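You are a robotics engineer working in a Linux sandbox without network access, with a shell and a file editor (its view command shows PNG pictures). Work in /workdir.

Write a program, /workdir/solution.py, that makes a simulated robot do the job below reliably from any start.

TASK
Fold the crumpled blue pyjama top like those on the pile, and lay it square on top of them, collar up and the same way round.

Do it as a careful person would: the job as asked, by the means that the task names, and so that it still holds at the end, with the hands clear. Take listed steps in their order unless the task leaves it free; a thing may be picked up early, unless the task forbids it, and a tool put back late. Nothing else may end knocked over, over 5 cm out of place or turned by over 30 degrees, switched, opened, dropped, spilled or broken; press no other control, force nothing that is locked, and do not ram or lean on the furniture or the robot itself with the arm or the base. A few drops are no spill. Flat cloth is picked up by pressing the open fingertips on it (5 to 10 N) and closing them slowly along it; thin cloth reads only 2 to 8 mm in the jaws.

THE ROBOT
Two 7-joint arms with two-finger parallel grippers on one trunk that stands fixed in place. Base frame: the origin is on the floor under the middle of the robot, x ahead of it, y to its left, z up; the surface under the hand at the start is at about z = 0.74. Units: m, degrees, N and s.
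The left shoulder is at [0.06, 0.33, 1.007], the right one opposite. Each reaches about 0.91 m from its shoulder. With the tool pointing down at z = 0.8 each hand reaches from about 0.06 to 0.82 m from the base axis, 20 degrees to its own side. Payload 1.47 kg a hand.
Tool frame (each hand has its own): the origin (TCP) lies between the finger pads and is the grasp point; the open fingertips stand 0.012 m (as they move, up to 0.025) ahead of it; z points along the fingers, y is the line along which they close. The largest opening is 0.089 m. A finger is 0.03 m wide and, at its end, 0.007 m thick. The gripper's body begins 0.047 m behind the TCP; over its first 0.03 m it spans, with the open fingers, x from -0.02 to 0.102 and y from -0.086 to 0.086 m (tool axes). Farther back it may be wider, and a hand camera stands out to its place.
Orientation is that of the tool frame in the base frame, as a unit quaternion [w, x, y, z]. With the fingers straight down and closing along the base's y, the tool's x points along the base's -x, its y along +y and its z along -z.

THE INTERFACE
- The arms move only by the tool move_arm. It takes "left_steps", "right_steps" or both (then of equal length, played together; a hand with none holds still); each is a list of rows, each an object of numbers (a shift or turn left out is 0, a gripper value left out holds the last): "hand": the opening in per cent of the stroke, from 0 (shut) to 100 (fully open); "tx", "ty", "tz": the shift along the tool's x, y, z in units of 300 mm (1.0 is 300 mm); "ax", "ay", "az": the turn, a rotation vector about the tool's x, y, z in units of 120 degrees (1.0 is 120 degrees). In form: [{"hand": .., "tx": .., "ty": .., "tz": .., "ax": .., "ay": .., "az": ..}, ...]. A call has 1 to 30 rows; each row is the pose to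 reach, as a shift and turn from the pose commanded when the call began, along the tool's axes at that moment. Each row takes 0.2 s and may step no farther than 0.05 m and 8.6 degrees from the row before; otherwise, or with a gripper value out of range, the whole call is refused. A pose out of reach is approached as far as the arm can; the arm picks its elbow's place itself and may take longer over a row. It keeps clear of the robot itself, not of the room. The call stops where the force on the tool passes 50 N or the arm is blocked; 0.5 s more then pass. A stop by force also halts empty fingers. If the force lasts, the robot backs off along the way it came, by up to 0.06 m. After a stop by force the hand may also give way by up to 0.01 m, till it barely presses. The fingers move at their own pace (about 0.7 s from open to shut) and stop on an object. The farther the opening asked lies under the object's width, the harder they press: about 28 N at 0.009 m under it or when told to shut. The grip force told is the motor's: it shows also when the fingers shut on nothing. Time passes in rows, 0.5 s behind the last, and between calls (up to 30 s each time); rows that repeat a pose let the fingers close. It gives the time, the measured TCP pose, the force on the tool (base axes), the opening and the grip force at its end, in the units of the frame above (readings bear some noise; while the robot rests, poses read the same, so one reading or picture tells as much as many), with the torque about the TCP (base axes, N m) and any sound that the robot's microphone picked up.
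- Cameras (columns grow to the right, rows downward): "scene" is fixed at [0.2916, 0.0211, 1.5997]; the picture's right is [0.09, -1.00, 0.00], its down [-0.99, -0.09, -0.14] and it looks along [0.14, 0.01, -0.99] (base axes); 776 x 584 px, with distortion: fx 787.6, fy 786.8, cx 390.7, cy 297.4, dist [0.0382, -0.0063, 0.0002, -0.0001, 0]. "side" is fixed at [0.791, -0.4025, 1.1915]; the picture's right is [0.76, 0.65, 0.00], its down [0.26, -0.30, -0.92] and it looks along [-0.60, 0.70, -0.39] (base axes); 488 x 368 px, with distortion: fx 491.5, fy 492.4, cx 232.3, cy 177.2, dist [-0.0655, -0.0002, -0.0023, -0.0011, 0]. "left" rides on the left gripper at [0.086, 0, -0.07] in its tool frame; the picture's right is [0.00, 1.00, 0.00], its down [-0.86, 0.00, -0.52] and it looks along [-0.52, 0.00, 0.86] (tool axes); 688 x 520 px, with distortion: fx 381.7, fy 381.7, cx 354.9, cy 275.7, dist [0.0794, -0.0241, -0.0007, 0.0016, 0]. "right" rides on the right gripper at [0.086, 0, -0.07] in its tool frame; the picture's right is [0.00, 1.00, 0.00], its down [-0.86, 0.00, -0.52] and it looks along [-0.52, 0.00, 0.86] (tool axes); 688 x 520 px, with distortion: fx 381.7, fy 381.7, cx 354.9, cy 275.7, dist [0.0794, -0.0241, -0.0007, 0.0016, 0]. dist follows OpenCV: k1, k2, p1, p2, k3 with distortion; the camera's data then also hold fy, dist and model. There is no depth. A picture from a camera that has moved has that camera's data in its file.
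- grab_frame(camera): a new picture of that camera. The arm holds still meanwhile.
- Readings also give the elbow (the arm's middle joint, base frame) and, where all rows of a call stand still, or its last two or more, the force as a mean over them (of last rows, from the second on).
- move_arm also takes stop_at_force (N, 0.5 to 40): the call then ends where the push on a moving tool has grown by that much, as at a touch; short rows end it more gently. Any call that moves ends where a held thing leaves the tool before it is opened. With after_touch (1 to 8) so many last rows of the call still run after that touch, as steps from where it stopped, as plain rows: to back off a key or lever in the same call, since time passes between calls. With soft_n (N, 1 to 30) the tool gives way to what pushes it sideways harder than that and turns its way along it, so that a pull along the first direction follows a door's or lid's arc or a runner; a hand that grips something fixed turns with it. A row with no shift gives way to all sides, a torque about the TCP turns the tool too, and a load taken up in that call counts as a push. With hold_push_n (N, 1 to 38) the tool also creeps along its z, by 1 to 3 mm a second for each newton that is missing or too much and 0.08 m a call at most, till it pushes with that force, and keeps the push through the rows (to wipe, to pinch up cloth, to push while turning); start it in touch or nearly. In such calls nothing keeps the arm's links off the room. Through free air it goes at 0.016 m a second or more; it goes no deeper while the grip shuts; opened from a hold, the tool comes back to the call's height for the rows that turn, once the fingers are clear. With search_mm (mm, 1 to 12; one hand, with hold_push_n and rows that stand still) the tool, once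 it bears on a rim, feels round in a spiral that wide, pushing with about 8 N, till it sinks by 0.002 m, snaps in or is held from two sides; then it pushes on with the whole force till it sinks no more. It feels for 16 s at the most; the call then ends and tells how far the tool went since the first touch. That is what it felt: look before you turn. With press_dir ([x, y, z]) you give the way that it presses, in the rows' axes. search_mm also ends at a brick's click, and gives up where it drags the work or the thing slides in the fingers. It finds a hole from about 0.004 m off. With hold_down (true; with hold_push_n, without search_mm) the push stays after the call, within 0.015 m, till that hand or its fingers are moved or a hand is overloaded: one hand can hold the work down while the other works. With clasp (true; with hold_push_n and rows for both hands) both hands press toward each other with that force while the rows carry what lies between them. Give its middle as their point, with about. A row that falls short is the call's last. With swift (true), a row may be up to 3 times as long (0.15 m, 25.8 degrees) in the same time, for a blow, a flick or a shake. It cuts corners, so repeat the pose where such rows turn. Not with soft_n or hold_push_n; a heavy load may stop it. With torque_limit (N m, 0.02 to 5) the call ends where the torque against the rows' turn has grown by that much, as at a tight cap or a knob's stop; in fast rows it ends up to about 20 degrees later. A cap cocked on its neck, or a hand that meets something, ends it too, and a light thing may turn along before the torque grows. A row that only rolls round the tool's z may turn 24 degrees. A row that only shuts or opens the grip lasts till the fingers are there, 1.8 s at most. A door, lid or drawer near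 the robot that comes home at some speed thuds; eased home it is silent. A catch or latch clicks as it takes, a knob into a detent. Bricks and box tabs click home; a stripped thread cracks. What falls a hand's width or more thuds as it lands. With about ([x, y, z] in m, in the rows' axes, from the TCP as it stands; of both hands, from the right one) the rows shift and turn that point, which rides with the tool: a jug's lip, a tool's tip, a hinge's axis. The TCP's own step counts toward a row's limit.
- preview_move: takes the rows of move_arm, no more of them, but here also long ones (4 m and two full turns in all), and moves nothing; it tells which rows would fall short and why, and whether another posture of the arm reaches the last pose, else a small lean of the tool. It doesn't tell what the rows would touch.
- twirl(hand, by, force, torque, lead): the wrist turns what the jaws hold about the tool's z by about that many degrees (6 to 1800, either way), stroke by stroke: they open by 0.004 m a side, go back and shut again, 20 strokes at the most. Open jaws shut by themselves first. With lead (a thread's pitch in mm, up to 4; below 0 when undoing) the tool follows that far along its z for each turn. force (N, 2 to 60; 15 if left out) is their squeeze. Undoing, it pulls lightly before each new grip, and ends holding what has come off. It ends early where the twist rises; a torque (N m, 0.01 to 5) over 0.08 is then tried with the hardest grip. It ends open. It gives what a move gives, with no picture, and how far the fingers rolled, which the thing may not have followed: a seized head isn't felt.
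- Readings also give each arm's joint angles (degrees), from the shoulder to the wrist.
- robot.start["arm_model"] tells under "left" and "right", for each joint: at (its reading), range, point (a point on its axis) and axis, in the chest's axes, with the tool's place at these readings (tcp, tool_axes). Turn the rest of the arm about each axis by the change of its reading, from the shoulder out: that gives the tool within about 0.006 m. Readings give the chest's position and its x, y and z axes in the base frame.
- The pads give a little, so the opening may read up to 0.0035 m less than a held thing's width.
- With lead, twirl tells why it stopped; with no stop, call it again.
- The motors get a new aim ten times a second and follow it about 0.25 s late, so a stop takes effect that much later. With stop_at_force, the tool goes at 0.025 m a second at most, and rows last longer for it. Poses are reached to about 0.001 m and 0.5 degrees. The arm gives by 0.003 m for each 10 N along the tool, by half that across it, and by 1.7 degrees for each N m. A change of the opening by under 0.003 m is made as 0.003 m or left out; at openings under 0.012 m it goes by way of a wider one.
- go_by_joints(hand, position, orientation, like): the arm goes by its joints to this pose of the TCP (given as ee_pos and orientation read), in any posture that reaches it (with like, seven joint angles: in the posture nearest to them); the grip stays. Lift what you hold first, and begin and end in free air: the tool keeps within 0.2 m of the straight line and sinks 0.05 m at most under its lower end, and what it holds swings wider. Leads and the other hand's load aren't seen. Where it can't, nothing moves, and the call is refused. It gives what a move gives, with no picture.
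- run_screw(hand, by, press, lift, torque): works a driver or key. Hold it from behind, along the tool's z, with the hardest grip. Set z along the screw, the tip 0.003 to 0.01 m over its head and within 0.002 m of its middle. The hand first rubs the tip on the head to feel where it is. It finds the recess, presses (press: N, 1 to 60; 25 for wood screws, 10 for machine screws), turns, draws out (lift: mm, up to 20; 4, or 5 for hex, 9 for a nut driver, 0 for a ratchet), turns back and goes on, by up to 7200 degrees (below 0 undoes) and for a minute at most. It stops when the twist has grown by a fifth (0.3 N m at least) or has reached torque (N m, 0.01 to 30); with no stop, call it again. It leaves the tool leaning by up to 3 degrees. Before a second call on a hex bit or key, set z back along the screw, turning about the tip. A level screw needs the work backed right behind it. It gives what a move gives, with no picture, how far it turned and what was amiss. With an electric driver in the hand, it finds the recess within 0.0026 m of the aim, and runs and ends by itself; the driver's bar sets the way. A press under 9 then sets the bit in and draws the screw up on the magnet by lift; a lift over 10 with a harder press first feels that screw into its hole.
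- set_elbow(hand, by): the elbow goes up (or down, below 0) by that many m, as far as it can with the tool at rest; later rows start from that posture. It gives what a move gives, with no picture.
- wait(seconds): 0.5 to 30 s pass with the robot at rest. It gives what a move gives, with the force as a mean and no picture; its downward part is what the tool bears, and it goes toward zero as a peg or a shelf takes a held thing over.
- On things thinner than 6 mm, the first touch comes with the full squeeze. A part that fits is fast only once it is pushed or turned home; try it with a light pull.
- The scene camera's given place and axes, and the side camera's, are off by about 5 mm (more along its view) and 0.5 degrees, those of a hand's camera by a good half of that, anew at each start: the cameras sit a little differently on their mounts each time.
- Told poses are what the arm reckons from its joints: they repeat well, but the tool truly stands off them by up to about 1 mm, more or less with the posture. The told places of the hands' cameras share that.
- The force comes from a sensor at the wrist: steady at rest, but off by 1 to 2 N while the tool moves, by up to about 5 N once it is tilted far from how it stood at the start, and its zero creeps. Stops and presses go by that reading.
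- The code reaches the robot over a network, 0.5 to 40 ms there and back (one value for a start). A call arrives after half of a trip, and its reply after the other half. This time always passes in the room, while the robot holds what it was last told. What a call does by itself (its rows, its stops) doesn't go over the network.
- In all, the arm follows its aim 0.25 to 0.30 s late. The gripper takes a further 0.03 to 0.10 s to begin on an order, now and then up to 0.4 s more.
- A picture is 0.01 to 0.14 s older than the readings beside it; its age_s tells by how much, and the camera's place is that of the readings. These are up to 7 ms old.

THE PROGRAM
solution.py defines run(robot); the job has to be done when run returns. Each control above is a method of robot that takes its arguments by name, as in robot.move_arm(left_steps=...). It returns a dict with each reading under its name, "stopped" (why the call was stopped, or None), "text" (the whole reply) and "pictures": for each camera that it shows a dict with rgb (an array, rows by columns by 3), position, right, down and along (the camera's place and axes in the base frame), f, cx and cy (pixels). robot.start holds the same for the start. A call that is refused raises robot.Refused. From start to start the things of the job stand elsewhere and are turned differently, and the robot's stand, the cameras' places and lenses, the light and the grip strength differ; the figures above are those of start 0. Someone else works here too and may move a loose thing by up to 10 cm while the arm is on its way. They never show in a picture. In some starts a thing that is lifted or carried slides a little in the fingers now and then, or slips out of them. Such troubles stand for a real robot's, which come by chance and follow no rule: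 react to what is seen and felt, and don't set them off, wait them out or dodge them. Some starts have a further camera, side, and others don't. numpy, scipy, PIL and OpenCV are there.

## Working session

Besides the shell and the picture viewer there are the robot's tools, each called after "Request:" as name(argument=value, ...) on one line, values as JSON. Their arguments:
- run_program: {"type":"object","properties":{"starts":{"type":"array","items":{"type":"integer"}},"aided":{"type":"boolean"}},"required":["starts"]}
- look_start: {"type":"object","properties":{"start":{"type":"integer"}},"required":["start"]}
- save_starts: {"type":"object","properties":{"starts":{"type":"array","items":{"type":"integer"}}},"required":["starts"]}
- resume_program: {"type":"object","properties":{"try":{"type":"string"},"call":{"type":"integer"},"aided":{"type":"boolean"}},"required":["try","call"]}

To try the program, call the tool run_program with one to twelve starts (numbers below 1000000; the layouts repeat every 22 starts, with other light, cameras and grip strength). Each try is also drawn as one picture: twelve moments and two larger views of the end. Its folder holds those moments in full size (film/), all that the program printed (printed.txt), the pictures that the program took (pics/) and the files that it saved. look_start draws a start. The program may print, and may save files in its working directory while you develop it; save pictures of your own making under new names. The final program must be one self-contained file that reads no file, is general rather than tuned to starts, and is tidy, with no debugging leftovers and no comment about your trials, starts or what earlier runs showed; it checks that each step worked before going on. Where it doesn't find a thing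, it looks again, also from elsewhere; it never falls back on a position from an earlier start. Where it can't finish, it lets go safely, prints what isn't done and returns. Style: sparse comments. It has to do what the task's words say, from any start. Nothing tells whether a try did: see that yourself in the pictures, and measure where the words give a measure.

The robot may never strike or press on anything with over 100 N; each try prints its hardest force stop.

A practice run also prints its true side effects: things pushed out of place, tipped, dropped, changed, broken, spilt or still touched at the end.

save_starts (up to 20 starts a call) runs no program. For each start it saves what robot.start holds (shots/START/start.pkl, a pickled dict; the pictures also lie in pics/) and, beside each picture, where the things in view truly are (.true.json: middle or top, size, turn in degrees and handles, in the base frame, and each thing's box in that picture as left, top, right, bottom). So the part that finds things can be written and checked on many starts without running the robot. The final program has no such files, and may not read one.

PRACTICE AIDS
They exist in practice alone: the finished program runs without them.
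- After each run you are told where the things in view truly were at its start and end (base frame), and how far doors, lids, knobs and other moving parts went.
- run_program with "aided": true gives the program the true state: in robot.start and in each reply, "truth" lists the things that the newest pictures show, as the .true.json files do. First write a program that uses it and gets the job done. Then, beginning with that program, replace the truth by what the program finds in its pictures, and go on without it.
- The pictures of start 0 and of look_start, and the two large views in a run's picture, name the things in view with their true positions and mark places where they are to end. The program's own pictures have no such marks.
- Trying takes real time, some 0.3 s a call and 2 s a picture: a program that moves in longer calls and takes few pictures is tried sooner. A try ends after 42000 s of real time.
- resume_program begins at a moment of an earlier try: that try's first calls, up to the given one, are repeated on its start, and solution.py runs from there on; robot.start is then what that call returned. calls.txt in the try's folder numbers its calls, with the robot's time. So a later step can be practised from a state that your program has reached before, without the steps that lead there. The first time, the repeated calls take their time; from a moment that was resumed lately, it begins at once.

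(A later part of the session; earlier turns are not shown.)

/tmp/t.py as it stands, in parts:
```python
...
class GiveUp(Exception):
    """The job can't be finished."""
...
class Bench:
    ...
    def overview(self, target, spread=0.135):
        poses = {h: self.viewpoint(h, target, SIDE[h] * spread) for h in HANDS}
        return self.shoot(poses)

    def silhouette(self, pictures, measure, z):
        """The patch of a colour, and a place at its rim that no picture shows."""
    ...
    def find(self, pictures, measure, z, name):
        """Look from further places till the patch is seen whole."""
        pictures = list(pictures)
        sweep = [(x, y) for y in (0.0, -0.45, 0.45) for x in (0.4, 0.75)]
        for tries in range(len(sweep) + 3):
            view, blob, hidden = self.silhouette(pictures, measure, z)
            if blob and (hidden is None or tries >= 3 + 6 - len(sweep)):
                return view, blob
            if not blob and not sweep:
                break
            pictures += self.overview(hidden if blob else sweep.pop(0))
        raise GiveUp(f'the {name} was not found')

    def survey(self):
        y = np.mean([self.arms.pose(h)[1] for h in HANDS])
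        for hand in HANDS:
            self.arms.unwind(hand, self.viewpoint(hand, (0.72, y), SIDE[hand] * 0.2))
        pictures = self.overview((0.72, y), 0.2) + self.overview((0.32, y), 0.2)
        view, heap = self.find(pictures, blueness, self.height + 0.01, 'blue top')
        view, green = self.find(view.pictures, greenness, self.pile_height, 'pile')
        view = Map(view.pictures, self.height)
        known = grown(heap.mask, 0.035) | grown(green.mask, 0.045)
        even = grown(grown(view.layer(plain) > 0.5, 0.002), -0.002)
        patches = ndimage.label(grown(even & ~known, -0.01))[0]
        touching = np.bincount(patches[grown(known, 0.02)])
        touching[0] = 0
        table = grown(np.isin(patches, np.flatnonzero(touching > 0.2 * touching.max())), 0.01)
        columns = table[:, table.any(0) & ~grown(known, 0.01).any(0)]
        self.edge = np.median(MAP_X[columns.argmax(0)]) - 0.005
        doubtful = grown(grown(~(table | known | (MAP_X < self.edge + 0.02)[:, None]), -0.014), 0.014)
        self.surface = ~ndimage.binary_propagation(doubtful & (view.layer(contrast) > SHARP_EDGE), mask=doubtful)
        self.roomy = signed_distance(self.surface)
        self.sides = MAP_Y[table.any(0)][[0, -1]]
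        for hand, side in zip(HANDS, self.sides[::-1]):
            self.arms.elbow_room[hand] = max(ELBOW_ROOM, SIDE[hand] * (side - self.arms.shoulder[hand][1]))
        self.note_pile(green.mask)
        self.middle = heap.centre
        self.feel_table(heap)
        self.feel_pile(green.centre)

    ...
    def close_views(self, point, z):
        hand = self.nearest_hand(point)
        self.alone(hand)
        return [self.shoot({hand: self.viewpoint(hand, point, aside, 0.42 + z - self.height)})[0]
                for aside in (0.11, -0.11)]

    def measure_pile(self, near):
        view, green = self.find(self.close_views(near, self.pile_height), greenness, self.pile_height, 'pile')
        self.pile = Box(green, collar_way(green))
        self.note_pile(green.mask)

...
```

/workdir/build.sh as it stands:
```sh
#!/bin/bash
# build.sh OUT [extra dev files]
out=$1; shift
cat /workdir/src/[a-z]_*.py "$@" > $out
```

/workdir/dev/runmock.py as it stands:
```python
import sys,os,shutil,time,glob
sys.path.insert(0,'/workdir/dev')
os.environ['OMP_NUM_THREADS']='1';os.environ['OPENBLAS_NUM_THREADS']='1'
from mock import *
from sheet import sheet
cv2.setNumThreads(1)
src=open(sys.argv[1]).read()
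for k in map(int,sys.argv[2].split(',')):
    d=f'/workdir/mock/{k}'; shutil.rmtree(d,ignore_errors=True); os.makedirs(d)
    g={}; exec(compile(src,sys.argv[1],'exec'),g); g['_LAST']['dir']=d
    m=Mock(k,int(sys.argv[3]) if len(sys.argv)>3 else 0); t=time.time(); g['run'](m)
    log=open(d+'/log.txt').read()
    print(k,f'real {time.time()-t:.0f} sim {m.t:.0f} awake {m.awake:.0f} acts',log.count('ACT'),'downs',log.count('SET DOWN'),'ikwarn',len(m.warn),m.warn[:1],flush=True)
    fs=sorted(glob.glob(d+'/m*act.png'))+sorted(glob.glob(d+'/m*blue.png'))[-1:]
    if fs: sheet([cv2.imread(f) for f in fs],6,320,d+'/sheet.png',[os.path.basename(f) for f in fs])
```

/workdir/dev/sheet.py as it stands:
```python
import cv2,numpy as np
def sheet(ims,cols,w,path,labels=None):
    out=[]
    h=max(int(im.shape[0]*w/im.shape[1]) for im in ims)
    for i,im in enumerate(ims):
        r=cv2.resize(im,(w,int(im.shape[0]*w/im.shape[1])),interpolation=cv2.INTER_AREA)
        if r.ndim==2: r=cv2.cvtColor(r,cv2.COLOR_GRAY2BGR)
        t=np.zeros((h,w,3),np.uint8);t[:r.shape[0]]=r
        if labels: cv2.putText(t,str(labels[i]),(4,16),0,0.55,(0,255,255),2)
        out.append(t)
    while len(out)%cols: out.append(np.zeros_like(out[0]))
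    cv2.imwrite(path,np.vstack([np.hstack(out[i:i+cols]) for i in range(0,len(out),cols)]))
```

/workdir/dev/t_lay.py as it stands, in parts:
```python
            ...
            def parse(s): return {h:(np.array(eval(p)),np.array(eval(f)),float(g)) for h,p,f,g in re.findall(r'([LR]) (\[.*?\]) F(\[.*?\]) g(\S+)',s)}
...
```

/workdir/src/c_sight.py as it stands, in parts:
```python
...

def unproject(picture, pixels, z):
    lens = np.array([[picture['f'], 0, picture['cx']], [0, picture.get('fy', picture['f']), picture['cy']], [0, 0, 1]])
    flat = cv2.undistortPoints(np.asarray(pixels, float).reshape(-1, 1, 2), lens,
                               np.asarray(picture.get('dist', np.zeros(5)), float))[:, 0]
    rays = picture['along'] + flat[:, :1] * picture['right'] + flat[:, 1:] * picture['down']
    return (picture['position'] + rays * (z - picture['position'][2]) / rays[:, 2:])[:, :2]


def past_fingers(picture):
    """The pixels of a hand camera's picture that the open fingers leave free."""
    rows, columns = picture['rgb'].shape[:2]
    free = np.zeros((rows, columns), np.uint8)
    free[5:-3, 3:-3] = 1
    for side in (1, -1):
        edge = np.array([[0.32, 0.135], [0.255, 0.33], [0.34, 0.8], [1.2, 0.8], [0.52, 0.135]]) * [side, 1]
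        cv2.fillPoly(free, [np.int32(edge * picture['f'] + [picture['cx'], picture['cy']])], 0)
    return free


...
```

```bash
cd /workdir && cat src/g_spread.py src/i_stack.py
```

```text
# ---------------------------------------------------------------- spreading

NEARLY_FLAT = 0.112
HEM, CUFFS = (('hem', 1), ('hem', -1)), (('cuff', 1), ('cuff', -1))
SIDES = {side: (('hem', side), ('cuff', side)) for side in (1, -1)}
# For each pair of corners that the top can hang from: the way up, the chance that it then comes to lie flat,
# and how far its corners are spoilt after that.
Hold = collections.namedtuple('Hold', 'upward flat spoils')
HOLDS = {SIDES[1]: Hold(way(-7), 0.85, dict.fromkeys(SIDES[1], 0.4)),
         SIDES[-1]: Hold(way(187), 0.85, dict.fromkeys(SIDES[-1], 0.4)),
         HEM: Hold(way(-90), 0.6, dict.fromkeys(HEM + CUFFS, 0.4)),
         CUFFS: Hold(way(90), 0.0, dict.fromkeys(CUFFS, 2.5))}
HELD_AT = {'hem': np.array([0.132, -0.184]), 'cuff': np.array([0.207, 0.108])}
STEP_COST, TURNING_COST, FLAW_COST = 12, 5, {'hem': 14, 'cuff': 10}
STRIP = np.array([[0.23, 0], [0.03, 0.08], [-0.23, 0.05], [-0.23, -0.05], [0.03, -0.08]])
PULLS = (0.0, 0.06, 0.12, 0.18)
TIP_INSET, EDGE_INSET = 0.022, 0.013
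NECK_RIM = FINE_RIM[(abs(FINE_RIM[:, 0]) < 0.1) & (FINE_RIM[:, 1] > 0)]
HEM_RIM = FINE_RIM[(abs(FINE_RIM[:, 0]) < 0.07) & (FINE_RIM[:, 1] < 0)]


def spot_inside(blob, tip, inward, closing=None, inset=TIP_INSET, **more):
    """A spot just inside a tip of the cloth, and on the table."""
    depths = np.arange(inset, 0.1, 0.003)
    points = tip + depths[:, None] * inward
    good = (points[:, 0] > blob.brink + 0.02) & (sample(blob.distance, points) < -0.008)
    return Spot(points[np.argmax(good)], inward, inward if closing is None else closing, **more)


def pulling(distance):
    return 15 * distance + (distance > 0)


def carrying(arms, bench, left, right):
    """A rough cost of taking the folded top at these points and turning it to the pile's way."""
    twist = wrap(heading(across(bench.pile.axis)) - heading(left - right))
    return arms.pair_strain(left, right) + arms.crowding(left, right) + twisting(twist) + excess(abs(twist) - 92, 6)


def opposite(names):
    return tuple((kind, -side) for kind, side in names)


def turned_over(names):
    """The hold by which the same corners are known once the top lies on its other face."""
    return opposite(names) if opposite(names) in HOLDS else names


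def held_points(names):
    return np.array([HELD_AT[kind] * [side, 1] for kind, side in names])


def hang_from(held, upward):
    return Hang(held, folded(PATTERN, upward, (held @ upward).max() + 0.04), upward)


class Outlook:
    """For each placement of the spread top: what the rest of the job is likely to cost."""

    def __init__(self, arms, bench, hands):
        self.arms, self.bench = arms, bench
        self.place = place = Placements(bench)
        self.folding = self.folding_strain(place)
        lays, picks, lines, holds = {}, {}, {}, {}
        for names, hold in HOLDS.items():
            costs = hands.lay_costs(hang_from(held_points(names), hold.upward), place)
            points, hanging = self.corner_picks(place, names)
            for order in (1, -1):
                pair = names[::order]
                holds[pair], lays[pair] = names, costs[HANDS[::order]]
                picks[pair] = arms.pair_strain(*points[::order]) + hanging
                lines[pair] = TURNS + heading(np.subtract(*held_points(pair)))
        self.onward = {state: np.full(len(place.turn), 80.0) for state in itertools.product(HOLDS, (0, 1))}
        for _ in range(4):
            best = {(pair, down): (lays[pair] + self.rest(names, down, HOLDS[names].flat)).reshape(-1, len(TURNS)).min(0)
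                    for pair, names in holds.items() for down in (0, 1)}
            steps = {}
            for pair, down in best:
                cost = np.min([(best[laid, face] + twisting(lines[laid] - lines[pair][:, None])).min(1)
                               for laid, face in ((pair, down), (opposite(pair), 1 - down))], 0)
                steps[pair, down] = STEP_COST + picks[pair] + np.resize(cost, len(place.turn))
            self.onward = {(names, down): np.min(
                [steps[pair, down] + sum(FLAW_COST[n[0]] * HOLDS[names].spoils.get(n, 0) for n in pair) for pair in holds], 0)
                for names, down in self.onward}

    def rest(self, names, down, flat):
        """The cost after a hold, given the chances that the top then lies face down and flat."""
        face_up, face_down = self.onward[names, 0], self.onward[names, 1]
        return (1 - down) * face_up + down * (flat * np.minimum(self.folding, face_down) + (1 - flat) * face_down)

    def two_hands(self, picks, goals=None):
        """The strain of two hands pinching at a pair of points and going on to another, whichever hand takes which."""
        def strain(order):
            onward = 0 if goals is None else self.arms.pair_strain(*goals[::order], self.bench.height)
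            return self.arms.pair_strain(*picks[::order]) + 0.5 * onward
        return np.minimum(strain(1), strain(-1))

    def one_hand(self, picks, goals):
        return np.minimum(*(self.arms.strain(h, picks) + 0.5 * self.arms.strain(h, goals, self.bench.height)
                            for h in HANDS))

    def nearness(self, shape):
        reach = np.minimum(*(self.arms.strain(h, self.place(shape)) for h in HANDS)).clip(0, 6).max(0)
        return reach + excess(length(self.place.centre - self.bench.workplace), 0.08)

    def corner_picks(self, place, names):
        """Where the corners of a flat top are pinched, and a cost if they hang over the brink or lie by the pile."""
        points = place(held_points(names) * 1.05)
        hanging = np.maximum(self.bench.edge + 0.025 - points[..., 0], 0)
        points[..., 0] += hanging
        return points, self.bench.pile_strain(points) + sum(
            excess(part, 0.008 if kind == 'hem' else 0.025) for part, (kind, _) in zip(hanging, names))

    def folding_strain(self, place):
        def pair(half, along):
            return place([[half, along], [-half, along]])
        cost = np.min([self.two_hands(pair(0.064, -0.195), pair(0.064, 0.15 - pull)) + pulling(pull)
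                       + self.bench.crease_strain(pair(0.09, -0.02 - pull))
                       + np.minimum(carrying(self.arms, self.bench, *pair(0.068, -pull))
                                    + self.bench.lane_strain(np.vstack([pair(0.09, -pull), pair(0.09, 0.21 - pull)])),
                                    STEP_COST + TURNING_COST + self.two_hands(pair(0.068, -pull)).clip(0, 20))
                       + 50 * (pair(0.064, -0.16 - pull)[..., 0].min(0) < 0.23) for pull in PULLS], 0)
        cost += self.bench.pile_strain(place([[0.07, -0.195], [0, -0.195], [-0.07, -0.195]]))
        cost += 0.25 * np.minimum(*(self.arms.crowding(*pair(half, -0.195)) for half in (0.064, -0.064)))
        for side, names in SIDES.items():
            (picks, hanging), goals = self.corner_picks(place, names), place([[side * 0.03, -0.19], [-side * 0.02, 0.11]])
            cost += hanging + np.minimum(self.two_hands(picks, goals), 8 + self.one_hand(picks, goals).sum(0))
        collar_end = np.vstack([pair(0.16, 0.175), pair(0.05, COLLAR_LINE)])
        return cost + excess(self.bench.edge - 0.005 - collar_end[..., 0].min(0), 0.007)


def hem_doubled(fit):
    """Whether the whole hem is turned up; it opens only when it hangs free."""
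    hem = np.array([[x, HEM_LINE] for x in (-0.13, 0, 0.13)])
    return fit.missing(hem).min() > 0.035 or all(fit.crease_distance(p) > 0.02 and fit.doubled(p) for p in hem)


def roughness(fit):
    """The cost of folding the top as it lies; tucked sleeves and a turned-up hem end inside the bundle."""
    hem, cuffs = (fit.missing([CORNERS[n][0] for n in names]) for names in (HEM, CUFFS))
    return (excess(hem - 0.02, 0.008).sum() + excess(cuffs - 0.025, 0.011).sum() + excess(fit.error - 0.6, 0.08)
            + excess(fit.missing(HEM_RIM).max() - 0.012, 0.007) + excess(fit.missing(NECK_RIM).max() - 0.008, 0.0015))


class Spreader:
    """Works on the top till it lies flat, face down and within reach."""

    def __init__(self, arms, bench, hands):
        self.arms, self.bench, self.hands = arms, bench, hands
        self.moves, self.passed_up, self.failures = [], 0, 0
        self.chance = np.random.default_rng(0)

    def corner_spot(self, fit, name, upward):
        """The spot at a corner, the point of the pattern that is then held, and how far the corner is spoilt."""
        corner, inward = CORNERS[name]
        creased = abs(fit.crease_distance(corner)) < 0.04
        tucked = name[0] == 'cuff' and not creased and fit.missing(corner)[0] > 0.025
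        if tucked:
            inward = np.array([-0.8 * name[1], -0.6])
        guess = fit.place(corner)
        way_in = unit(fit.place(corner + 0.03 * inward) - guess)
        tip = fit.blob.corner(guess, way_in, 0.08 if tucked else 0.045)
        if creased:
            spot = spot_inside(fit.blob, tip, fit.blob.inward(tip))
            return spot, corner + 0.04 * inward, 2
        if name[0] == 'hem':
            spot = spot_inside(fit.blob, tip, way_in, unit(guess - fit.place(corner - 0.02 * upward)), care=0.6)
        else:
            spot = spot_inside(fit.blob, tip, way_in)
        held = fit.own(spot.point + 0.012 * way_in)
        if fit.crease_distance(corner) > 0:
            held = mirrored(held, fit.normal, fit.offset)
        if name[0] == 'hem':
            sharp = any(length(point - tip) < 0.02 and angle < 115 for point, _, angle in fit.blob.tips())
            held += (0.8 if sharp else 0.3) * (held_points([name])[0] - held)
        short = length(spot.point - guess) - TIP_INSET
        return spot, held, np.clip((short - 0.012) / 0.03, 0.4 * self.hands.just_held(spot.point), 1)

    def plan_hold(self, outlook, fit, names):
        """Hang the top from two of its corners and lay it out."""
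        inside = [CORNERS[n][0] + 0.02 * CORNERS[n][1] for n in names]
        if any(fit.doubled(p) and abs(fit.crease_distance(p)) > 0.04 for p in inside) or (names != CUFFS and hem_doubled(fit)):
            return None
        hold, front = HOLDS[names], fit.front_chance()
        spots, held, flaws = zip(*(self.corner_spot(fit, n, hold.upward) for n in names))
        hang, flat = hang_from(np.array(held), hold.upward), hold.flat * (1 - 0.45 * max(flaws))
        plan = self.hands.plan_lay(spots, outlook.place, [(hang, outlook.rest(names, 1 - front, flat)),
                                                          (hang.flipped(), outlook.rest(turned_over(names), front, flat))])
        spoilt = sum(FLAW_COST[kind] * flaw for (kind, _), flaw in zip(names, flaws))
        return plan and plan._replace(cost=STEP_COST + plan.cost + spoilt + 4 * self.moves[-4:].count(names))

    def plan_pair(self, outlook, blob, tips):
        """Hang the cloth from two tips of which nothing more is known."""
        spots = [spot_inside(blob, tip, blob.inward(tip), thickness=0.007) for tip in tips]
        half, depth = (0.23, 0.33) if length(tips[0] - tips[1]) > 0.36 else (0.21, 0.43)
        shape = np.array([[half, 0], [0.15, -depth], [-0.15, -depth], [-half, 0]]) + [0, 0.11]
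        later = outlook.nearness(shape) + 0.5 * outlook.rest(CUFFS, 0.5, 0)
        return self.hands.plan_lay(spots, outlook.place, [(Hang(shape[[0, 3]], shape, way(90)), later)])

    def plan_edge(self, outlook, blob):
        """Hang the cloth from a straight edge that may be its hem."""
        tips = blob.apex_edge(0.24, 0.315)
        if tips is None:
            return None
        spots = [spot_inside(blob, tip, blob.inward(tip), thickness=0.007) for tip in tips]
        hang = hang_from(held_points(HEM), HOLDS[HEM].upward)
        return self.hands.plan_lay(spots, outlook.place, [(h, outlook.rest(HEM, 0.5, 0.3)) for h in (hang, hang.flipped())])

    def plan_strip(self, outlook, blob, tip):
        """Hang the cloth from one tip and draw it out long."""
        later = outlook.two_hands(outlook.place([[0.23, 0], [-0.19, 0]])) + 0.5 * outlook.nearness(STRIP)
        spot = spot_inside(blob, tip, blob.inward(tip), thickness=0.007)
        return self.hands.plan_lay([spot], outlook.place, [(Hang(STRIP[:1], STRIP, way(0)), later)])

    def untangle(self, outlook, blob):
        """For a top whose lie isn't understood: draw it out from a fresh tip, then hang it from both ends."""
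        ends, before = blob.ends(), self.moves[-1] if self.moves else None
        if before not in (None, 'ends', 'edge') and length(ends[1] - ends[0]) > (0.3 if before == 'strip' else 0.4):
            plan = self.plan_pair(outlook, blob, ends)
            if plan:
                return 'ends', plan
        tips = [tip for tip, _, _ in blob.tips()] + list(ends)
        doubt = min(0.02 * len(self.moves), 0.4)
        tips.sort(key=lambda tip: 0.1 * self.hands.just_held(tip)
                  - length(tip - blob.centre) * self.chance.uniform(1 - doubt, 1))
        for tip in tips + list(blob.outline[::20]):
            plan = self.plan_strip(outlook, blob, tip)
            if plan:
                return 'strip', plan
        raise GiveUp('no part of the top is within reach')

    def next_move(self, blob, foldable):
        """The kind of step that is due, with its plan or, for folding, the fit."""
        outlook, fit, folding = Outlook(self.arms, self.bench, self.hands), Fit.flat(blob), np.inf
        if self.failures > 1:
            return self.untangle(outlook, blob)
        if blob.area < NEARLY_FLAT or fit.error > 1.4 or fit.worst > 0.09:
            fit = Fit.creased(blob)
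            if fit.error > 0.7 or fit.worst > 0.06 or not fit.agrees():
                plan = self.moves[-1:] == ['ends'] and self.plan_edge(outlook, blob)
                return ('edge', plan) if plan else self.untangle(outlook, blob)
        elif blob.motif is None and self.moves[-2:] != ['fold', 'fold'] and foldable(fit):
            folding = roughness(fit) + outlook.folding_strain(lambda points: fit.place(points)[:, None])[0] - 6 * self.passed_up
            self.passed_up += 1
        plans = [(names, plan) for names in HOLDS if (plan := self.plan_hold(outlook, fit, names))]
        if folding < min([90] + [plan.cost for _, plan in plans]):
            return 'fold', fit
        return min(plans, key=lambda pair: pair[1].cost) if plans else self.untangle(outlook, blob)

    def spread(self, foldable):
        self.passed_up = 0
        while True:
            kind, plan = self.next_move(self.bench.look(), foldable)
            self.moves.append(kind)
            if kind == 'fold':
                return plan
            self.failures = 0 if self.hands.attempt(self.hands.lay, plan) else self.failures + 1


# ---------------------------------------------------------------- stacking

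CREASE_GRIP = 0.024
UNROLLING = 0.012
LANDING_RUNS = (0.06, 0.03)
MOST_LANDINGS = 3
FINGER_HALF_WIDTH = 0.018
COLLAR_TO_MOTIF = 0.135


class Stacker:
    """Carries the folded top by both ends of its crease and lays it on the pile, front up.

    A pile that only one arm reaches is slid nearer for this, and back afterwards.
    """

    def __init__(self, arms, bench, hands):
        self.arms, self.bench, self.hands = arms, bench, hands
        self.home = None

    def on_pile(self, point):
        return self.bench.floor(point, 0.03) > self.bench.height

    def crease_spots(self, bundle):
        """Spots at the ends of the crease, the one to the left of the axis first."""
        on_pile = self.on_pile(bundle.centre)
        inset, roll = (0.012, 0) if on_pile else (0.006, 24)
        return [Spot(bundle.place(along + inset, aside), bundle.axis, bundle.axis, care=6, thickness=0.012,
                     opening=0.05, roll=roll, on_pile=on_pile) for along, aside in bundle.grips]

    def destination(self, grips, depth, shift, run):
        """The top's middle, the places of both hands, the way they draw, and their poses where the top hangs."""
        centre, axis = self.bench.pile.place(0, shift), self.bench.pile.axis
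        places = dict(zip(HANDS, centre + turned(grips + [CREASE_GRIP - UNROLLING / 2, 0], heading(axis))))
        tops = {h: self.hands.top_pose(h, np.r_[place, 0, heading(axis) + 90 * SIDE[h], 0, 0], -axis,
                                       depth, self.bench.pile_height, run) for h, place in places.items()}
        return centre, places, -axis, tops

    def needed_shift(self):
        """How far the pile has to go to its left for both hands to reach over it."""
        bench = self.bench
        size = bench.fold_size() - [UNROLLING, 2 * CORNER_INSET]

        def reached(shift, run):
            tops = self.destination(size / 2 * [[-1, 1], [-1, -1]], size[0] - 0.03, shift, run)[3]
            return all(self.arms.reaches(h, top)[0] for h, top in tops.items())

        if reached(0, min(LANDING_RUNS)):
            return 0.0
        step = 0.02 * np.sign(bench.pile.own(bench.workplace)[1])
        for shift in step * np.arange(1, 25):
            if reached(shift, max(LANDING_RUNS)):
                return shift + step
        raise GiveUp('the pile is out of reach')

    def slide(self, centre, shift, lean):
        """Push the pile to its left with both open fingertips, low at its side."""
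        arms, bench, hand = self.arms, self.bench, self.bench.nearest_hand(self.home.centre)
        onward = np.sign(shift) * across(self.home.axis)

        def at(distance, height=0.0):
            point = centre + (distance - bench.fold_size()[1] / 2 - FINGER_HALF_WIDTH) * onward
            pose = arms.leaned(hand, np.r_[point, bench.height + 0.005 + height, heading(-onward), lean * onward])[0]
            return shifted(pose, z=overhang(pose, STROKE))

        bench.alone(hand)
        arms.travel({hand: [at(-0.04, 0.16)]}, STROKE)
        arms.straighten(hand)
        arms.move({hand: [at(-0.04, 0.03), at(-0.035)]})
        arms.move({hand: [at(0), at(abs(shift))]}, step=0.014)
        arms.move({hand: [at(abs(shift) - 0.035), at(abs(shift) - 0.045, 0.16)]})

    def fetch_pile(self):
        bench = self.bench
        for _ in range(3):
            self.home = self.home or bench.pile
            self.slide(bench.pile.centre, bench.pile_shift, 0)
            bench.measure_pile(bench.pile.place(0, bench.pile_shift))
            bench.pile_shift = self.needed_shift()
            if not bench.pile_shift:
                return
        raise GiveUp('the pile does not slide')

    def return_pile(self):
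        """Slide a fetched pile back to where it stood, with what lies on it."""
        if self.home is None:
            return
        centre = self.bench.pile.centre
        colour = either_top if self.on_pile(self.bench.middle) else greenness
        for _ in range(3):
            self.slide(centre, -self.home.own(centre)[1], 15)
            centre = self.bench.stack_middle(self.home.centre, colour)
            if abs(self.home.own(centre)[1]) < 0.02:
                return
        raise GiveUp('it does not slide')

    def plan_carry(self, bundle, face):
        """The step that lays the top down the pile's way; `face` is 1 if its front is up now, else -1."""
        spots = dict(zip(HANDS[::face], self.crease_spots(bundle)))
        grips, depth = bundle.grips[::face] * [1, face], bundle.length - 0.03
        for run in LANDING_RUNS:
            centre, places, drag, tops = self.destination(grips, depth, self.bench.pile_shift, run)
            turn = wrap(heading(places['left'] - places['right']) - heading(spots['left'].point - spots['right'].point))
            for hand, top in tops.items():
                spots[hand].lean = turned(0.7 * (top[4:] @ across(drag)) * across(drag), -turn)
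            plan = self.hands.plan_move(spots, places, turn, drag, dict.fromkeys(HANDS, depth), self.bench.pile_height, run)
            if plan:
                return plan._replace(centre=centre)
        return None

    def plan_turn(self, bundle, face):
        """A step that lays the top on the free table so that it can be carried from there."""
        bench, half = self.bench, np.array([bundle.length, bundle.width]) / 2
        hang = Hang(bundle.grips + [CREASE_GRIP, 0], half * [[1, 1], [1, -1], [-1, -1], [-1, 1]], way(180))
        place, found = Placements(bench), []
        for new_face in (1, -1):
            laid = hang if new_face == face else hang.flipped()
            corners = place(laid.shape)
            later = (carrying(self.arms, bench, *place(laid.held)[::face]) + bench.crease_strain(corners[2:])
                     + bench.lane_strain(corners) + (new_face < 0))
            for plan in itertools.islice(self.hands.lay_plans(self.crease_spots(bundle), place, [(laid, later)]), 6):
                onward = self.plan_carry(bundle.moved(plan.centre, -plan.onward), new_face)
                found.append(plan._replace(cost=plan.cost + (onward.cost if onward else 100) + TURNING_COST))
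                if onward:
                    break
        return min(found, key=lambda plan: plan.cost, default=None)

    def next_step(self, bundle):
        face = 1 if bundle.blob.motif is not None else -1
        plans = [None if self.bench.pile_shift else self.plan_carry(bundle, face)]
        if not plans[0] or plans[0].cost > 2 * TURNING_COST:
            plans.append(self.plan_turn(bundle, face))
        if not any(plans):
            raise Trouble('the folded top is out of reach')
        return min(filter(None, plans), key=lambda plan: plan.cost)

    def shape_fault(self, bundle):
        """How far the bundle is from a neat one of the pile's size; the limit is 1."""
        return max(abs([bundle.length, bundle.width] - self.bench.fold_size()).max() / 0.021,
                   bundle.spill / 0.012, (1 - bundle.fill) / 0.13)

    def place_fault(self, top):
        """How far the top is from lying square on the pile, front up and collar to collar; the limit is 1."""
        if top.blob.motif is None:
            return np.inf
        pile, half = self.bench.pile, self.bench.fold_size() / 2
        return max((abs(pile.own(top.blob.outline)) - half).max() / 0.0175,
                   (half - abs(pile.own(top.corners()))).max() / 0.019,
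                   abs(wrap(heading(top.axis) - heading(pile.axis))) / 6,
                   *(abs(box.own(top.collar())[1]) / 0.021 for box in (top, pile)),
                   abs(top.length / 2 - top.own(top.blob.motif)[0] - COLLAR_TO_MOTIF) / 0.028)

    def stack(self, bundle):
        bench, hands = self.bench, self.hands
        bench.measure_pile(bench.pile.centre)
        bench.pile_shift, landings = self.needed_shift(), 0
        for _ in range(7):
            if landings == MOST_LANDINGS or (self.shape_fault(bundle) > 1.6 and hands.can_start_anew()):
                break
            if bench.pile_shift and bench.lane_strain(bundle.corners()) < 3:
                self.fetch_pile()
            plan = self.next_step(bundle)
            laid = hands.attempt(hands.carry, plan)
            bundle = bench.look_closely(-plan.onward if laid else bundle.axis)
            if laid and length(plan.centre - bench.pile.centre) < 0.03:
                if max(self.shape_fault(bundle), self.place_fault(bundle)) < hands.leeway():
                    return
                landings += 1
        raise Trouble('the top does not lie neatly on the pile')
```

```bash
cd /workdir && ./build.sh /tmp/t.py dev/debug.py dev/ids0.py dev/x4.py; (FLAT=1 timeout 250 python dev/runmock.py /tmp/t.py 4 2>&1 | tail -5; grep -c Traceback mock/4/log.txt) & (FLAT=-1 timeout 250 python dev/runmock.py /tmp/t.py 7 2>&1 | tail -5; grep -c Traceback mock/7/log.txt) ; wait; tail -n 12 mock/4/log.txt | cut -c1-200; tail -n 12 mock/7/log.txt | cut -c1-200; cat dev/x4.py
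```

```text
The top is not folded and stacked: a side does not stay folded
7 real 150 sim 788 awake 233 acts 38 downs 6 ikwarn 0 []
0
The top is not folded and stacked: the top does not lie neatly on the pile
4 real 208 sim 968 awake 267 acts 43 downs 7 ikwarn 0 []
0
   #616 966.8s r207 move13 R [0.417, -0.205, 1.108] F[0.0, 0.0, 0.0] g89.0 q[5, -43, 14, 140, 0, 53, 18] 
   #618 968.4s r207 move5 R [0.417, -0.425, 1.108] F[0.0, 0.0, 0.0] g89.0 q[0, -46, -14, 141, -5, 53, -10] 
FOUND blue top pics 2 z 0.792 area 0.0501 centre [0.564, -0.342] long [0.327]
   truth {'centre': [0.566466537237719, -0.3360250272290325, 0.7779915769170235], 'own_corners': [[0.567, -0.198, 0.777], [0.652, -0.452, 0.764], [0.563, -0.431, 0.742], [0.599, -0.21, 0.742]], 'neck'
BOX centre [0.571, -0.341] axis -6.5 w 0.294 l 0.189 fill 0.90 spill 0.018
PICS placed 619
   shape fault 4.51
   place fault 5.17 off [0.021, -0.026] -6.5 out [-0.002, 0.091] in [0.065, -0.01] motif [0.044, -0.023]
SET DOWN Trouble: the top does not lie neatly on the pile
SET DOWN GiveUp: the top does not lie neatly on the pile
RETURNED {'name': 'folded green pyjama top', 'centre': [np.float64(0.551), np.float64(-0.315), 0.771], 'yaw': -90} None
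END 968.400000000047 {'name': 'blue pyjama top', 'centre': [0.566466537237719, -0.3360250272290325, 0.7779915769170235], 'own_corners': [[0.567, -0.198, 0.777], [0.652, -0.452, 0.764], [0.563, -0.431,
   #494 780.2s r149 move1 L [0.497, 0.342, 0.763] F[0.0, 0.0, 8.1] g34.0 q[-14, 16, 12, 135, -6, 28, 78] 
   #495 781.7s r149 move5 L [0.513, 0.337, 0.765] F[0.0, 0.0, 0.0] g4.0 q[-13, 18, 11, 132, -7, 30, 79] 
   #496 783.4s r150 move6 L [0.6, 0.337, 0.78] F[0.0, 0.0, 0.0] g4.0 q[-5, 63, 10, 51, -7, 102, 78] 
   #497 785.1s r150 move6 L [0.654, 0.337, 0.884] F[0.0, 0.0, 0.0] g23.0 q[-6, 50, 11, 54, -7, 95, 78] 
   #498 788.2s r150 move13 L [0.492, 0.341, 1.233] F[0.0, 0.0, 0.0] g89.0 q[-16, -28, 9, 110, 8, 67, -7] R [0.492, 0.07, 1.233] F[0.0, 0.0, 0.0] g89.0 q[23, 13, 36, 67, -33, 84, 56] 
FOUND blue top pics 2 z 0.745 area 0.1020 centre [0.651, 0.204] long [0.428]
   truth {'centre': [0.6302948314307101, 0.1958147016682804, 0.7460508468318537], 'own_corners': [[0.715, 0.038, 0.752], [0.537, 0.036, 0.742], [0.593, 0.293, 0.742], [0.842, 0.273, 0.742]], 'neck': [
FIT n112 motif False err 0.01 worst 0.004 centre [0.615, 0.185] turn 358.8 crease 0 offset 1.000
SET DOWN Trouble: a side does not stay folded
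SET DOWN GiveUp: a side does not stay folded
RETURNED {'name': 'folded green pyjama top', 'centre': [np.float64(0.601), np.float64(-0.215), 0.771], 'yaw': -90} None
END 788.3000000000255 {'name': 'blue pyjama top', 'centre': [0.6302948314307101, 0.1958147016682804, 0.7460508468318537], 'own_corners': [[0.715, 0.038, 0.752], [0.537, 0.036, 0.742], [0.593, 0.293, 0


CAP = 14000


def _timed(self, *a, **kw):
    if _time.time() - _T0 > CAP:
        raise GiveUp('time')


spy_on(Hands, 'pinch', before=_timed)
spy_on(Folder, 'fold_sides', before=lambda self, fit: note('FLAT at call', self.bench.robot.calls))
spy_on(Folder, 'fold_in_half', before=lambda self, strip: note('STRIP at call', self.bench.robot.calls))
spy_on(Stacker, 'stack', before=lambda self, b: note('BUNDLE at call', self.bench.robot.calls), after=lambda self, out, b: note('DONE'))
spy_on(Bench, 'look_closely', after=lambda self, out, a: extra_pictures(self.robot, 'placed'))
```

```bash
cd /workdir && ./build.sh /tmp/clean.py && python - <<'E'
import ast,re,collections
src=open('/tmp/clean.py').read(); t=ast.parse(src)
words=collections.Counter(re.findall(r'[A-Za-z_][A-Za-z_0-9]*',src))
defs=set()
for n in ast.walk(t):
    if isinstance(n,(ast.FunctionDef,ast.ClassDef)): defs.add(n.name)
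    if isinstance(n,ast.Name) and isinstance(n.ctx,ast.Store): defs.add(n.id)
    if isinstance(n,ast.Attribute) and isinstance(n.ctx,ast.Store): defs.add(n.attr)
    if isinstance(n,(ast.Import,ast.ImportFrom)):
        for a in n.names: defs.add(a.name)
print('once:',[d for d in defs if words[d]<2])
# unused locals and args
for f in ast.walk(t):
    if isinstance(f,ast.FunctionDef):
        st={n.id for n in ast.walk(f) if isinstance(n,ast.Name) and isinstance(n.ctx,ast.Store)}|{a.arg for a in f.args.args}
        ld={n.id for n in ast.walk(f) if isinstance(n,ast.Name) and isinstance(n.ctx,ast.Load)}
        u=st-ld-{'_','self','cls'}
        if u: print(f.name,u)
# attributes stored, never loaded
sa={n.attr for n in ast.walk(t) if isinstance(n,ast.Attribute) and isinstance(n.ctx,ast.Store)}
la={n.attr for n in ast.walk(t) if isinstance(n,ast.Attribute) and isinstance(n.ctx,ast.Load)}
print('attrs',sa-la)
print(max(map(len,src.split('\n'))), [l for l in src.split('\n') if 'print(' in l or 'open(' in l or 'time' in l])
print([l for l in src.split('\n') if '#' in l])
E
```

```text
once: ['__call__', 'unproject', 'numpy']
measure_pile {'view'}
attrs set()
128 ['            print(undone, reason)']
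['# ---------------------------------------------------------------- arms', '# ---------------------------------------------------------------- pictures', "# ---------------------------------------------------------------- the top's pattern", '# ---------------------------------------------------------------- looking and feeling', '# ---------------------------------------------------------------- handling cloth', '# ---------------------------------------------------------------- spreading', '# For each pair of corners that the top can hang from: the way up, the chance that it then comes to lie flat,', '# and how far its corners are spoilt after that.', '# ---------------------------------------------------------------- folding', '# ---------------------------------------------------------------- stacking', '# ---------------------------------------------------------------- the job']
```

```bash
cd /workdir && python - <<'E'
import sys; sys.path.insert(0,'dev')
from ed import *
s=open('src/c_sight.py').read()
a=s.index('def unproject'); b=s.index('def past_fingers')
open('dev/unproject.txt','w').write(s[a:b])
open('src/c_sight.py','w').write(s[:a]+s[b:])
s=open('src/e_eyes.py').read()
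old=s[s.index("        pictures = list(pictures)\n"):s.index("    def survey")]
new='''        pictures, rim_looks = list(pictures), 0
        sweep = [(x, y) for y in (0.0, -0.45, 0.45) for x in (0.4, 0.75)]
        while True:
            view, blob, hidden = self.silhouette(pictures, measure, z)
            if blob and (hidden is None or rim_looks == 3):
                return view, blob
            if not blob and not sweep:
                raise GiveUp(f'the {name} was not found')
            rim_looks += blob is not None
            pictures += self.overview(hidden if blob else sweep.pop(0))

'''
s=s.replace(old,new)
old="        view, green = self.find(self.close_views(near, self.pile_height), greenness, self.pile_height, 'pile')\n"
assert old in s
s=s.replace(old,"        _, green = self.find(self.close_views(near, self.pile_height), greenness, self.pile_height, 'pile')\n")
open('src/e_eyes.py','w').write(s)
E
grep -n unproject dev/*.py | head; ./build.sh /tmp/t.py dev/debug.py dev/ids0.py dev/x4.py; (FLAT=1 timeout 100 python dev/runmock.py /tmp/t.py 15 2>&1 | tail -5; grep -c Traceback mock/15/log.txt; grep -c FOUND mock/15/log.txt) & (timeout 100 python dev/runmock.py /tmp/t.py 1 2>&1 | tail -5; grep -c Traceback mock/1/log.txt; grep -c FOUND mock/1/log.txt) ; wait; ./build.sh solution.py; python -c "import ast;ast.parse(open('solution.py').read())"; cp -r src src_024; cp solution.py solution_024.py; wc -l solution.py
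```

```text
0
0
26
26
1929 solution.py
```

```bash
cd /workdir && python - <<'E'
import ast,builtins,symtable
src=open('solution.py').read()
ns={}; exec(compile(src,'s','exec'),ns)
def walk(t):
    for s in t.get_symbols():
        if s.is_global() and s.is_referenced() and s.get_name() not in ns and not hasattr(builtins,s.get_name()): print('undefined',t.get_name(),s.get_name())
    for c in t.get_children(): walk(c)
walk(symtable.symtable(src,'s','exec')); print('ok')
E
```

```text
undefined top side
undefined top name
undefined top corner
undefined top inward
ok
```

Request:
run_program(starts=[125,126,127,128,129,130,131,132,133,134,135,136])

```text
start 125: the program ran to its end; ended at 349 s after 181 calls; force stops 0; side effects: none; picture: runs/024_start125/film.png
truly, at the start (base frame, m): blue pyjama top middle [0.585, -0.021, 0.766], its own corners (two of the hem, then the upper outer ends) [[0.604, -0.025, 0.741], [0.563, 0.027, 0.741], [0.537, 0.06, 0.745], [0.66, -0.086, 0.741]], the middle of its top edge [0.571, 0.093, 0.741], 24% lying open; folded green pyjama top middle [0.551, -0.415, 0.771], turned -89.0 degrees; folded yellow pyjama top middle [0.55, -0.423, 0.75], turned -91.0 degrees
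truly, at the end (base frame, m): blue pyjama top middle [0.513, -0.401, 0.796], its own corners (two of the hem, then the upper outer ends) [[0.639, -0.38, 0.788], [0.539, -0.516, 0.763], [0.553, -0.365, 0.795], [0.542, -0.407, 0.791]], the middle of its top edge [0.623, -0.413, 0.784], 28% lying open; folded green pyjama top middle [0.541, -0.409, 0.771], turned -90.0 degrees; folded yellow pyjama top middle [0.541, -0.414, 0.75], turned -92.0 degrees

start 126: the program ran to its end; ended at 371 s after 189 calls; force stops 0; side effects: none; picture: runs/024_start126/film.png
truly, at the start (base frame, m): blue pyjama top middle [0.576, 0.02, 0.766], its own corners (two of the hem, then the upper outer ends) [[0.594, 0.015, 0.741], [0.555, 0.069, 0.741], [0.529, 0.102, 0.745], [0.649, -0.047, 0.741]], the middle of its top edge [0.563, 0.134, 0.741], 24% lying open; folded green pyjama top middle [0.601, -0.365, 0.771], turned -89.0 degrees; folded yellow pyjama top middle [0.6, -0.374, 0.75], turned -91.0 degrees
truly, at the end (base frame, m): blue pyjama top middle [0.575, -0.36, 0.797], its own corners (two of the hem, then the upper outer ends) [[0.68, -0.318, 0.791], [0.657, -0.396, 0.8], [0.612, -0.435, 0.791], [0.577, -0.356, 0.795]], the middle of its top edge [0.686, -0.363, 0.783], 26% lying open; folded green pyjama top middle [0.588, -0.358, 0.771], turned -89.0 degrees; folded yellow pyjama top middle [0.588, -0.363, 0.75], turned -91.0 degrees

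start 127: the program ran to its end; ended at 770 s after 358 calls; force stops 0; side effects: none; picture: runs/024_start127/film.png
truly, at the start (base frame, m): blue pyjama top middle [0.553, 0.079, 0.766], its own corners (two of the hem, then the upper outer ends) [[0.57, 0.073, 0.741], [0.535, 0.13, 0.741], [0.513, 0.165, 0.745], [0.62, 0.007, 0.741]], the middle of its top edge [0.55, 0.194, 0.741], 24% lying open; folded green pyjama top middle [0.551, -0.315, 0.771], turned -89.0 degrees; folded yellow pyjama top middle [0.55, -0.323, 0.75], turned -91.0 degrees
truly, at the end (base frame, m): blue pyjama top middle [0.554, -0.319, 0.796], its own corners (two of the hem, then the upper outer ends) [[0.649, -0.261, 0.783], [0.647, -0.377, 0.791], [0.599, -0.322, 0.802], [0.6, -0.335, 0.799]], the middle of its top edge [0.664, -0.324, 0.783], 29% lying open; folded green pyjama top middle [0.568, -0.316, 0.771], turned -90.0 degrees; folded yellow pyjama top middle [0.567, -0.325, 0.75], turned -92.0 degrees

start 128: the program ran to its end; ended at 1014 s after 499 calls; force stops 0; side effects: none; picture: runs/024_start128/film.png
truly, at the start (base frame, m): blue pyjama top middle [0.564, 0.093, 0.766], its own corners (two of the hem, then the upper outer ends) [[0.583, 0.089, 0.741], [0.541, 0.141, 0.741], [0.515, 0.174, 0.745], [0.64, 0.029, 0.741]], the middle of its top edge [0.548, 0.207, 0.741], 24% lying open; folded green pyjama top middle [0.551, -0.315, 0.771], turned -89.0 degrees; folded yellow pyjama top middle [0.55, -0.323, 0.75], turned -91.0 degrees
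truly, at the end (base frame, m): blue pyjama top middle [0.543, -0.319, 0.798], its own corners (two of the hem, then the upper outer ends) [[0.659, -0.266, 0.794], [0.626, -0.402, 0.787], [0.581, -0.334, 0.791], [0.582, -0.283, 0.794]], the middle of its top edge [0.645, -0.314, 0.792], 25% lying open; folded green pyjama top middle [0.557, -0.314, 0.771], turned -87.0 degrees; folded yellow pyjama top middle [0.557, -0.321, 0.75], turned -90.0 degrees

start 129: the program ran to its end; ended at 292 s after 142 calls; force stops 0; side effects: none; picture: runs/024_start129/film.png
truly, at the start (base frame, m): blue pyjama top middle [0.501, 0.11, 0.766], its own corners (two of the hem, then the upper outer ends) [[0.518, 0.101, 0.741], [0.494, 0.163, 0.741], [0.478, 0.202, 0.745], [0.554, 0.026, 0.741]], the middle of its top edge [0.52, 0.223, 0.741], 24% lying open; folded green pyjama top middle [0.501, -0.265, 0.771], turned -89.0 degrees; folded yellow pyjama top middle [0.5, -0.273, 0.75], turned -91.0 degrees
truly, at the end (base frame, m): blue pyjama top middle [0.487, -0.267, 0.797], its own corners (two of the hem, then the upper outer ends) [[0.587, -0.196, 0.79], [0.574, -0.321, 0.79], [0.53, -0.237, 0.8], [0.515, -0.305, 0.808]], the middle of its top edge [0.598, -0.261, 0.783], 27% lying open; folded green pyjama top middle [0.501, -0.265, 0.771], turned -89.0 degrees; folded yellow pyjama top middle [0.5, -0.274, 0.75], turned -91.0 degrees

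start 130: the program ran to its end; ended at 485 s after 243 calls; force stops 0; side effects: none; picture: runs/024_start130/film.png
truly, at the start (base frame, m): blue pyjama top middle [0.449, -0.112, 0.766], its own corners (two of the hem, then the upper outer ends) [[0.466, -0.12, 0.741], [0.434, -0.061, 0.741], [0.414, -0.024, 0.745], [0.512, -0.189, 0.741]], the middle of its top edge [0.453, 0.002, 0.741], 24% lying open; folded green pyjama top middle [0.451, -0.515, 0.771], turned -89.0 degrees; folded yellow pyjama top middle [0.45, -0.523, 0.75], turned -91.0 degrees
truly, at the end (base frame, m): blue pyjama top middle [0.428, -0.497, 0.797], its own corners (two of the hem, then the upper outer ends) [[0.525, -0.486, 0.794], [0.536, -0.578, 0.803], [0.46, -0.484, 0.8], [0.471, -0.452, 0.807]], the middle of its top edge [0.537, -0.492, 0.791], 26% lying open; folded green pyjama top middle [0.438, -0.506, 0.771], turned -89.0 degrees; folded yellow pyjama top middle [0.439, -0.51, 0.75], turned -91.0 degrees

start 131: the program ran to its end; ended at 538 s after 264 calls; force stops 0; side effects: none; picture: runs/024_start131/film.png
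truly, at the start (base frame, m): blue pyjama top middle [0.579, -0.225, 0.766], its own corners (two of the hem, then the upper outer ends) [[0.595, -0.235, 0.741], [0.574, -0.172, 0.741], [0.56, -0.132, 0.745], [0.628, -0.311, 0.741]], the middle of its top edge [0.602, -0.113, 0.741], 24% lying open; folded green pyjama top middle [0.551, -0.615, 0.771], turned -89.0 degrees; folded yellow pyjama top middle [0.55, -0.623, 0.75], turned -91.0 degrees
truly, at the end (base frame, m): blue pyjama top middle [0.527, -0.608, 0.797], its own corners (two of the hem, then the upper outer ends) [[0.622, -0.562, 0.784], [0.619, -0.643, 0.786], [0.568, -0.644, 0.799], [0.555, -0.62, 0.793]], the middle of its top edge [0.641, -0.588, 0.783], 27% lying open; folded green pyjama top middle [0.539, -0.607, 0.771], turned -89.0 degrees; folded yellow pyjama top middle [0.539, -0.611, 0.75], turned -92.0 degrees

start 132: the program ran to its end; ended at 284 s after 153 calls; force stops 0; side effects: none; picture: runs/024_start132/film.png
truly, at the start (base frame, m): blue pyjama top middle [0.495, 0.055, 0.766], its own corners (two of the hem, then the upper outer ends) [[0.513, 0.049, 0.741], [0.477, 0.105, 0.741], [0.453, 0.141, 0.745], [0.564, -0.016, 0.741]], the middle of its top edge [0.49, 0.17, 0.741], 24% lying open; folded green pyjama top middle [0.451, -0.315, 0.771], turned -89.0 degrees; folded yellow pyjama top middle [0.45, -0.323, 0.75], turned -91.0 degrees
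truly, at the end (base frame, m): blue pyjama top middle [0.448, -0.315, 0.794], its own corners (two of the hem, then the upper outer ends) [[0.554, -0.277, 0.806], [0.561, -0.353, 0.797], [0.497, -0.362, 0.792], [0.452, -0.292, 0.8]], the middle of its top edge [0.546, -0.319, 0.794], 26% lying open; folded green pyjama top middle [0.451, -0.315, 0.771], turned -89.0 degrees; folded yellow pyjama top middle [0.45, -0.324, 0.75], turned -91.0 degrees

start 133: the program ran to its end; ended at 790 s after 403 calls; force stops 0; side effects: none; picture: runs/024_start133/film.png
truly, at the start (base frame, m): blue pyjama top middle [0.627, 0.295, 0.766], its own corners (two of the hem, then the upper outer ends) [[0.645, 0.293, 0.741], [0.6, 0.341, 0.741], [0.57, 0.371, 0.745], [0.708, 0.238, 0.741]], the middle of its top edge [0.6, 0.407, 0.741], 24% lying open; folded green pyjama top middle [0.551, -0.065, 0.771], turned -89.0 degrees; folded yellow pyjama top middle [0.55, -0.073, 0.75], turned -91.0 degrees
truly, at the end (base frame, m): blue pyjama top middle [0.551, -0.066, 0.797], its own corners (two of the hem, then the upper outer ends) [[0.611, -0.028, 0.783], [0.598, -0.079, 0.79], [0.619, -0.052, 0.805], [0.595, -0.102, 0.8]], the middle of its top edge [0.672, -0.055, 0.769], 29% lying open; folded green pyjama top middle [0.551, -0.065, 0.771], turned -89.0 degrees; folded yellow pyjama top middle [0.55, -0.073, 0.75], turned -91.0 degrees

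start 134: the program ran to its end; ended at 1153 s after 570 calls; force stops 0; side effects: none; picture: runs/024_start134/film.png
truly, at the start (base frame, m): blue pyjama top middle [0.524, -0.083, 0.766], its own corners (two of the hem, then the upper outer ends) [[0.542, -0.086, 0.741], [0.499, -0.035, 0.741], [0.472, -0.003, 0.745], [0.601, -0.144, 0.741]], the middle of its top edge [0.504, 0.03, 0.741], 24% lying open; folded green pyjama top middle [0.501, -0.365, 0.771], turned -89.0 degrees; folded yellow pyjama top middle [0.5, -0.373, 0.75], turned -91.0 degrees
truly, at the end (base frame, m): blue pyjama top middle [0.482, -0.364, 0.798], its own corners (two of the hem, then the upper outer ends) [[0.571, -0.329, 0.789], [0.538, -0.406, 0.791], [0.51, -0.372, 0.798], [0.507, -0.335, 0.793]], the middle of its top edge [0.602, -0.353, 0.783], 28% lying open; folded green pyjama top middle [0.501, -0.365, 0.771], turned -89.0 degrees; folded yellow pyjama top middle [0.5, -0.374, 0.75], turned -91.0 degrees
The top is not folded and stacked: the pile has been moved

start 135: the program ran to its end; ended at 1233 s after 602 calls; force stops 0; side effects: none; picture: runs/024_start135/film.png
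truly, at the start (base frame, m): blue pyjama top middle [0.409, 0.034, 0.766], its own corners (two of the hem, then the upper outer ends) [[0.425, 0.024, 0.741], [0.403, 0.087, 0.741], [0.388, 0.126, 0.745], [0.46, -0.051, 0.741]], the middle of its top edge [0.43, 0.147, 0.741], 24% lying open; folded green pyjama top middle [0.401, -0.365, 0.771], turned -89.0 degrees; folded yellow pyjama top middle [0.4, -0.373, 0.75], turned -91.0 degrees
truly, at the end (base frame, m): blue pyjama top middle [0.383, -0.363, 0.794], its own corners (two of the hem, then the upper outer ends) [[0.474, -0.294, 0.795], [0.489, -0.386, 0.787], [0.422, -0.348, 0.791], [0.433, -0.394, 0.79]], the middle of its top edge [0.492, -0.379, 0.789], 28% lying open; folded green pyjama top middle [0.401, -0.365, 0.771], turned -89.0 degrees; folded yellow pyjama top middle [0.4, -0.373, 0.75], turned -91.0 degrees

start 136: the program ran to its end; ended at 287 s after 141 calls; force stops 0; side effects: none; picture: runs/024_start136/film.png
truly, at the start (base frame, m): blue pyjama top middle [0.522, 0.078, 0.766], its own corners (two of the hem, then the upper outer ends) [[0.539, 0.07, 0.741], [0.51, 0.13, 0.741], [0.492, 0.168, 0.745], [0.581, -0.001, 0.741]], the middle of its top edge [0.532, 0.193, 0.741], 24% lying open; folded green pyjama top middle [0.551, -0.315, 0.771], turned -89.0 degrees; folded yellow pyjama top middle [0.55, -0.323, 0.75], turned -91.0 degrees
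truly, at the end (base frame, m): blue pyjama top middle [0.53, -0.314, 0.797], its own corners (two of the hem, then the upper outer ends) [[0.641, -0.28, 0.793], [0.614, -0.368, 0.787], [0.564, -0.31, 0.798], [0.565, -0.347, 0.799]], the middle of its top edge [0.64, -0.296, 0.796], 27% lying open; folded green pyjama top middle [0.551, -0.315, 0.771], turned -89.0 degrees; folded yellow pyjama top middle [0.55, -0.323, 0.75], turned -91.0 degrees
```

```bash
cd /workdir && cmp solution.py solution_024.py && for s in 125 126 127 128 129 130 131 132 133 134 135 136; do echo $s $(ls runs/024_start$s/pics/*.png | wc -l) "$(cat runs/024_start$s/printed.txt)"; done; cat dev/ends.py; python dev/ends.py 024_start125,024_start126,024_start127,024_start128,024_start129,024_start130 4 470
```

```text
125 38 
126 40 
127 62 
128 86 
129 32 
130 48 
131 48 
132 34 
133 72 
134 104 The top is not folded and stacked: the pile has been moved
135 128 
136 30 
import sys,glob,cv2;sys.path.insert(0,'/workdir/dev')
from sheet import sheet
ims=[]
for r in sys.argv[1].split(','):
  for d in sorted(glob.glob('/workdir/runs/'+r)):
    im=cv2.imread(d+'/film.png'); h,w=im.shape[:2]
    fs=sorted(f for f in glob.glob(d+'/pics/*.png') if 'left' in f or 'right' in f)
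    for f in fs[-2:]:
        t=cv2.imread(f)[0:400,110:580].copy(); cv2.putText(t,d.split('/')[-1],(5,20),0,0.7,(255,255,255),2); ims.append(t)
sheet(ims,int(sys.argv[2]) if len(sys.argv)>2 else 4,int(sys.argv[3]) if len(sys.argv)>3 else 440,'/workdir/view/a.png')
```

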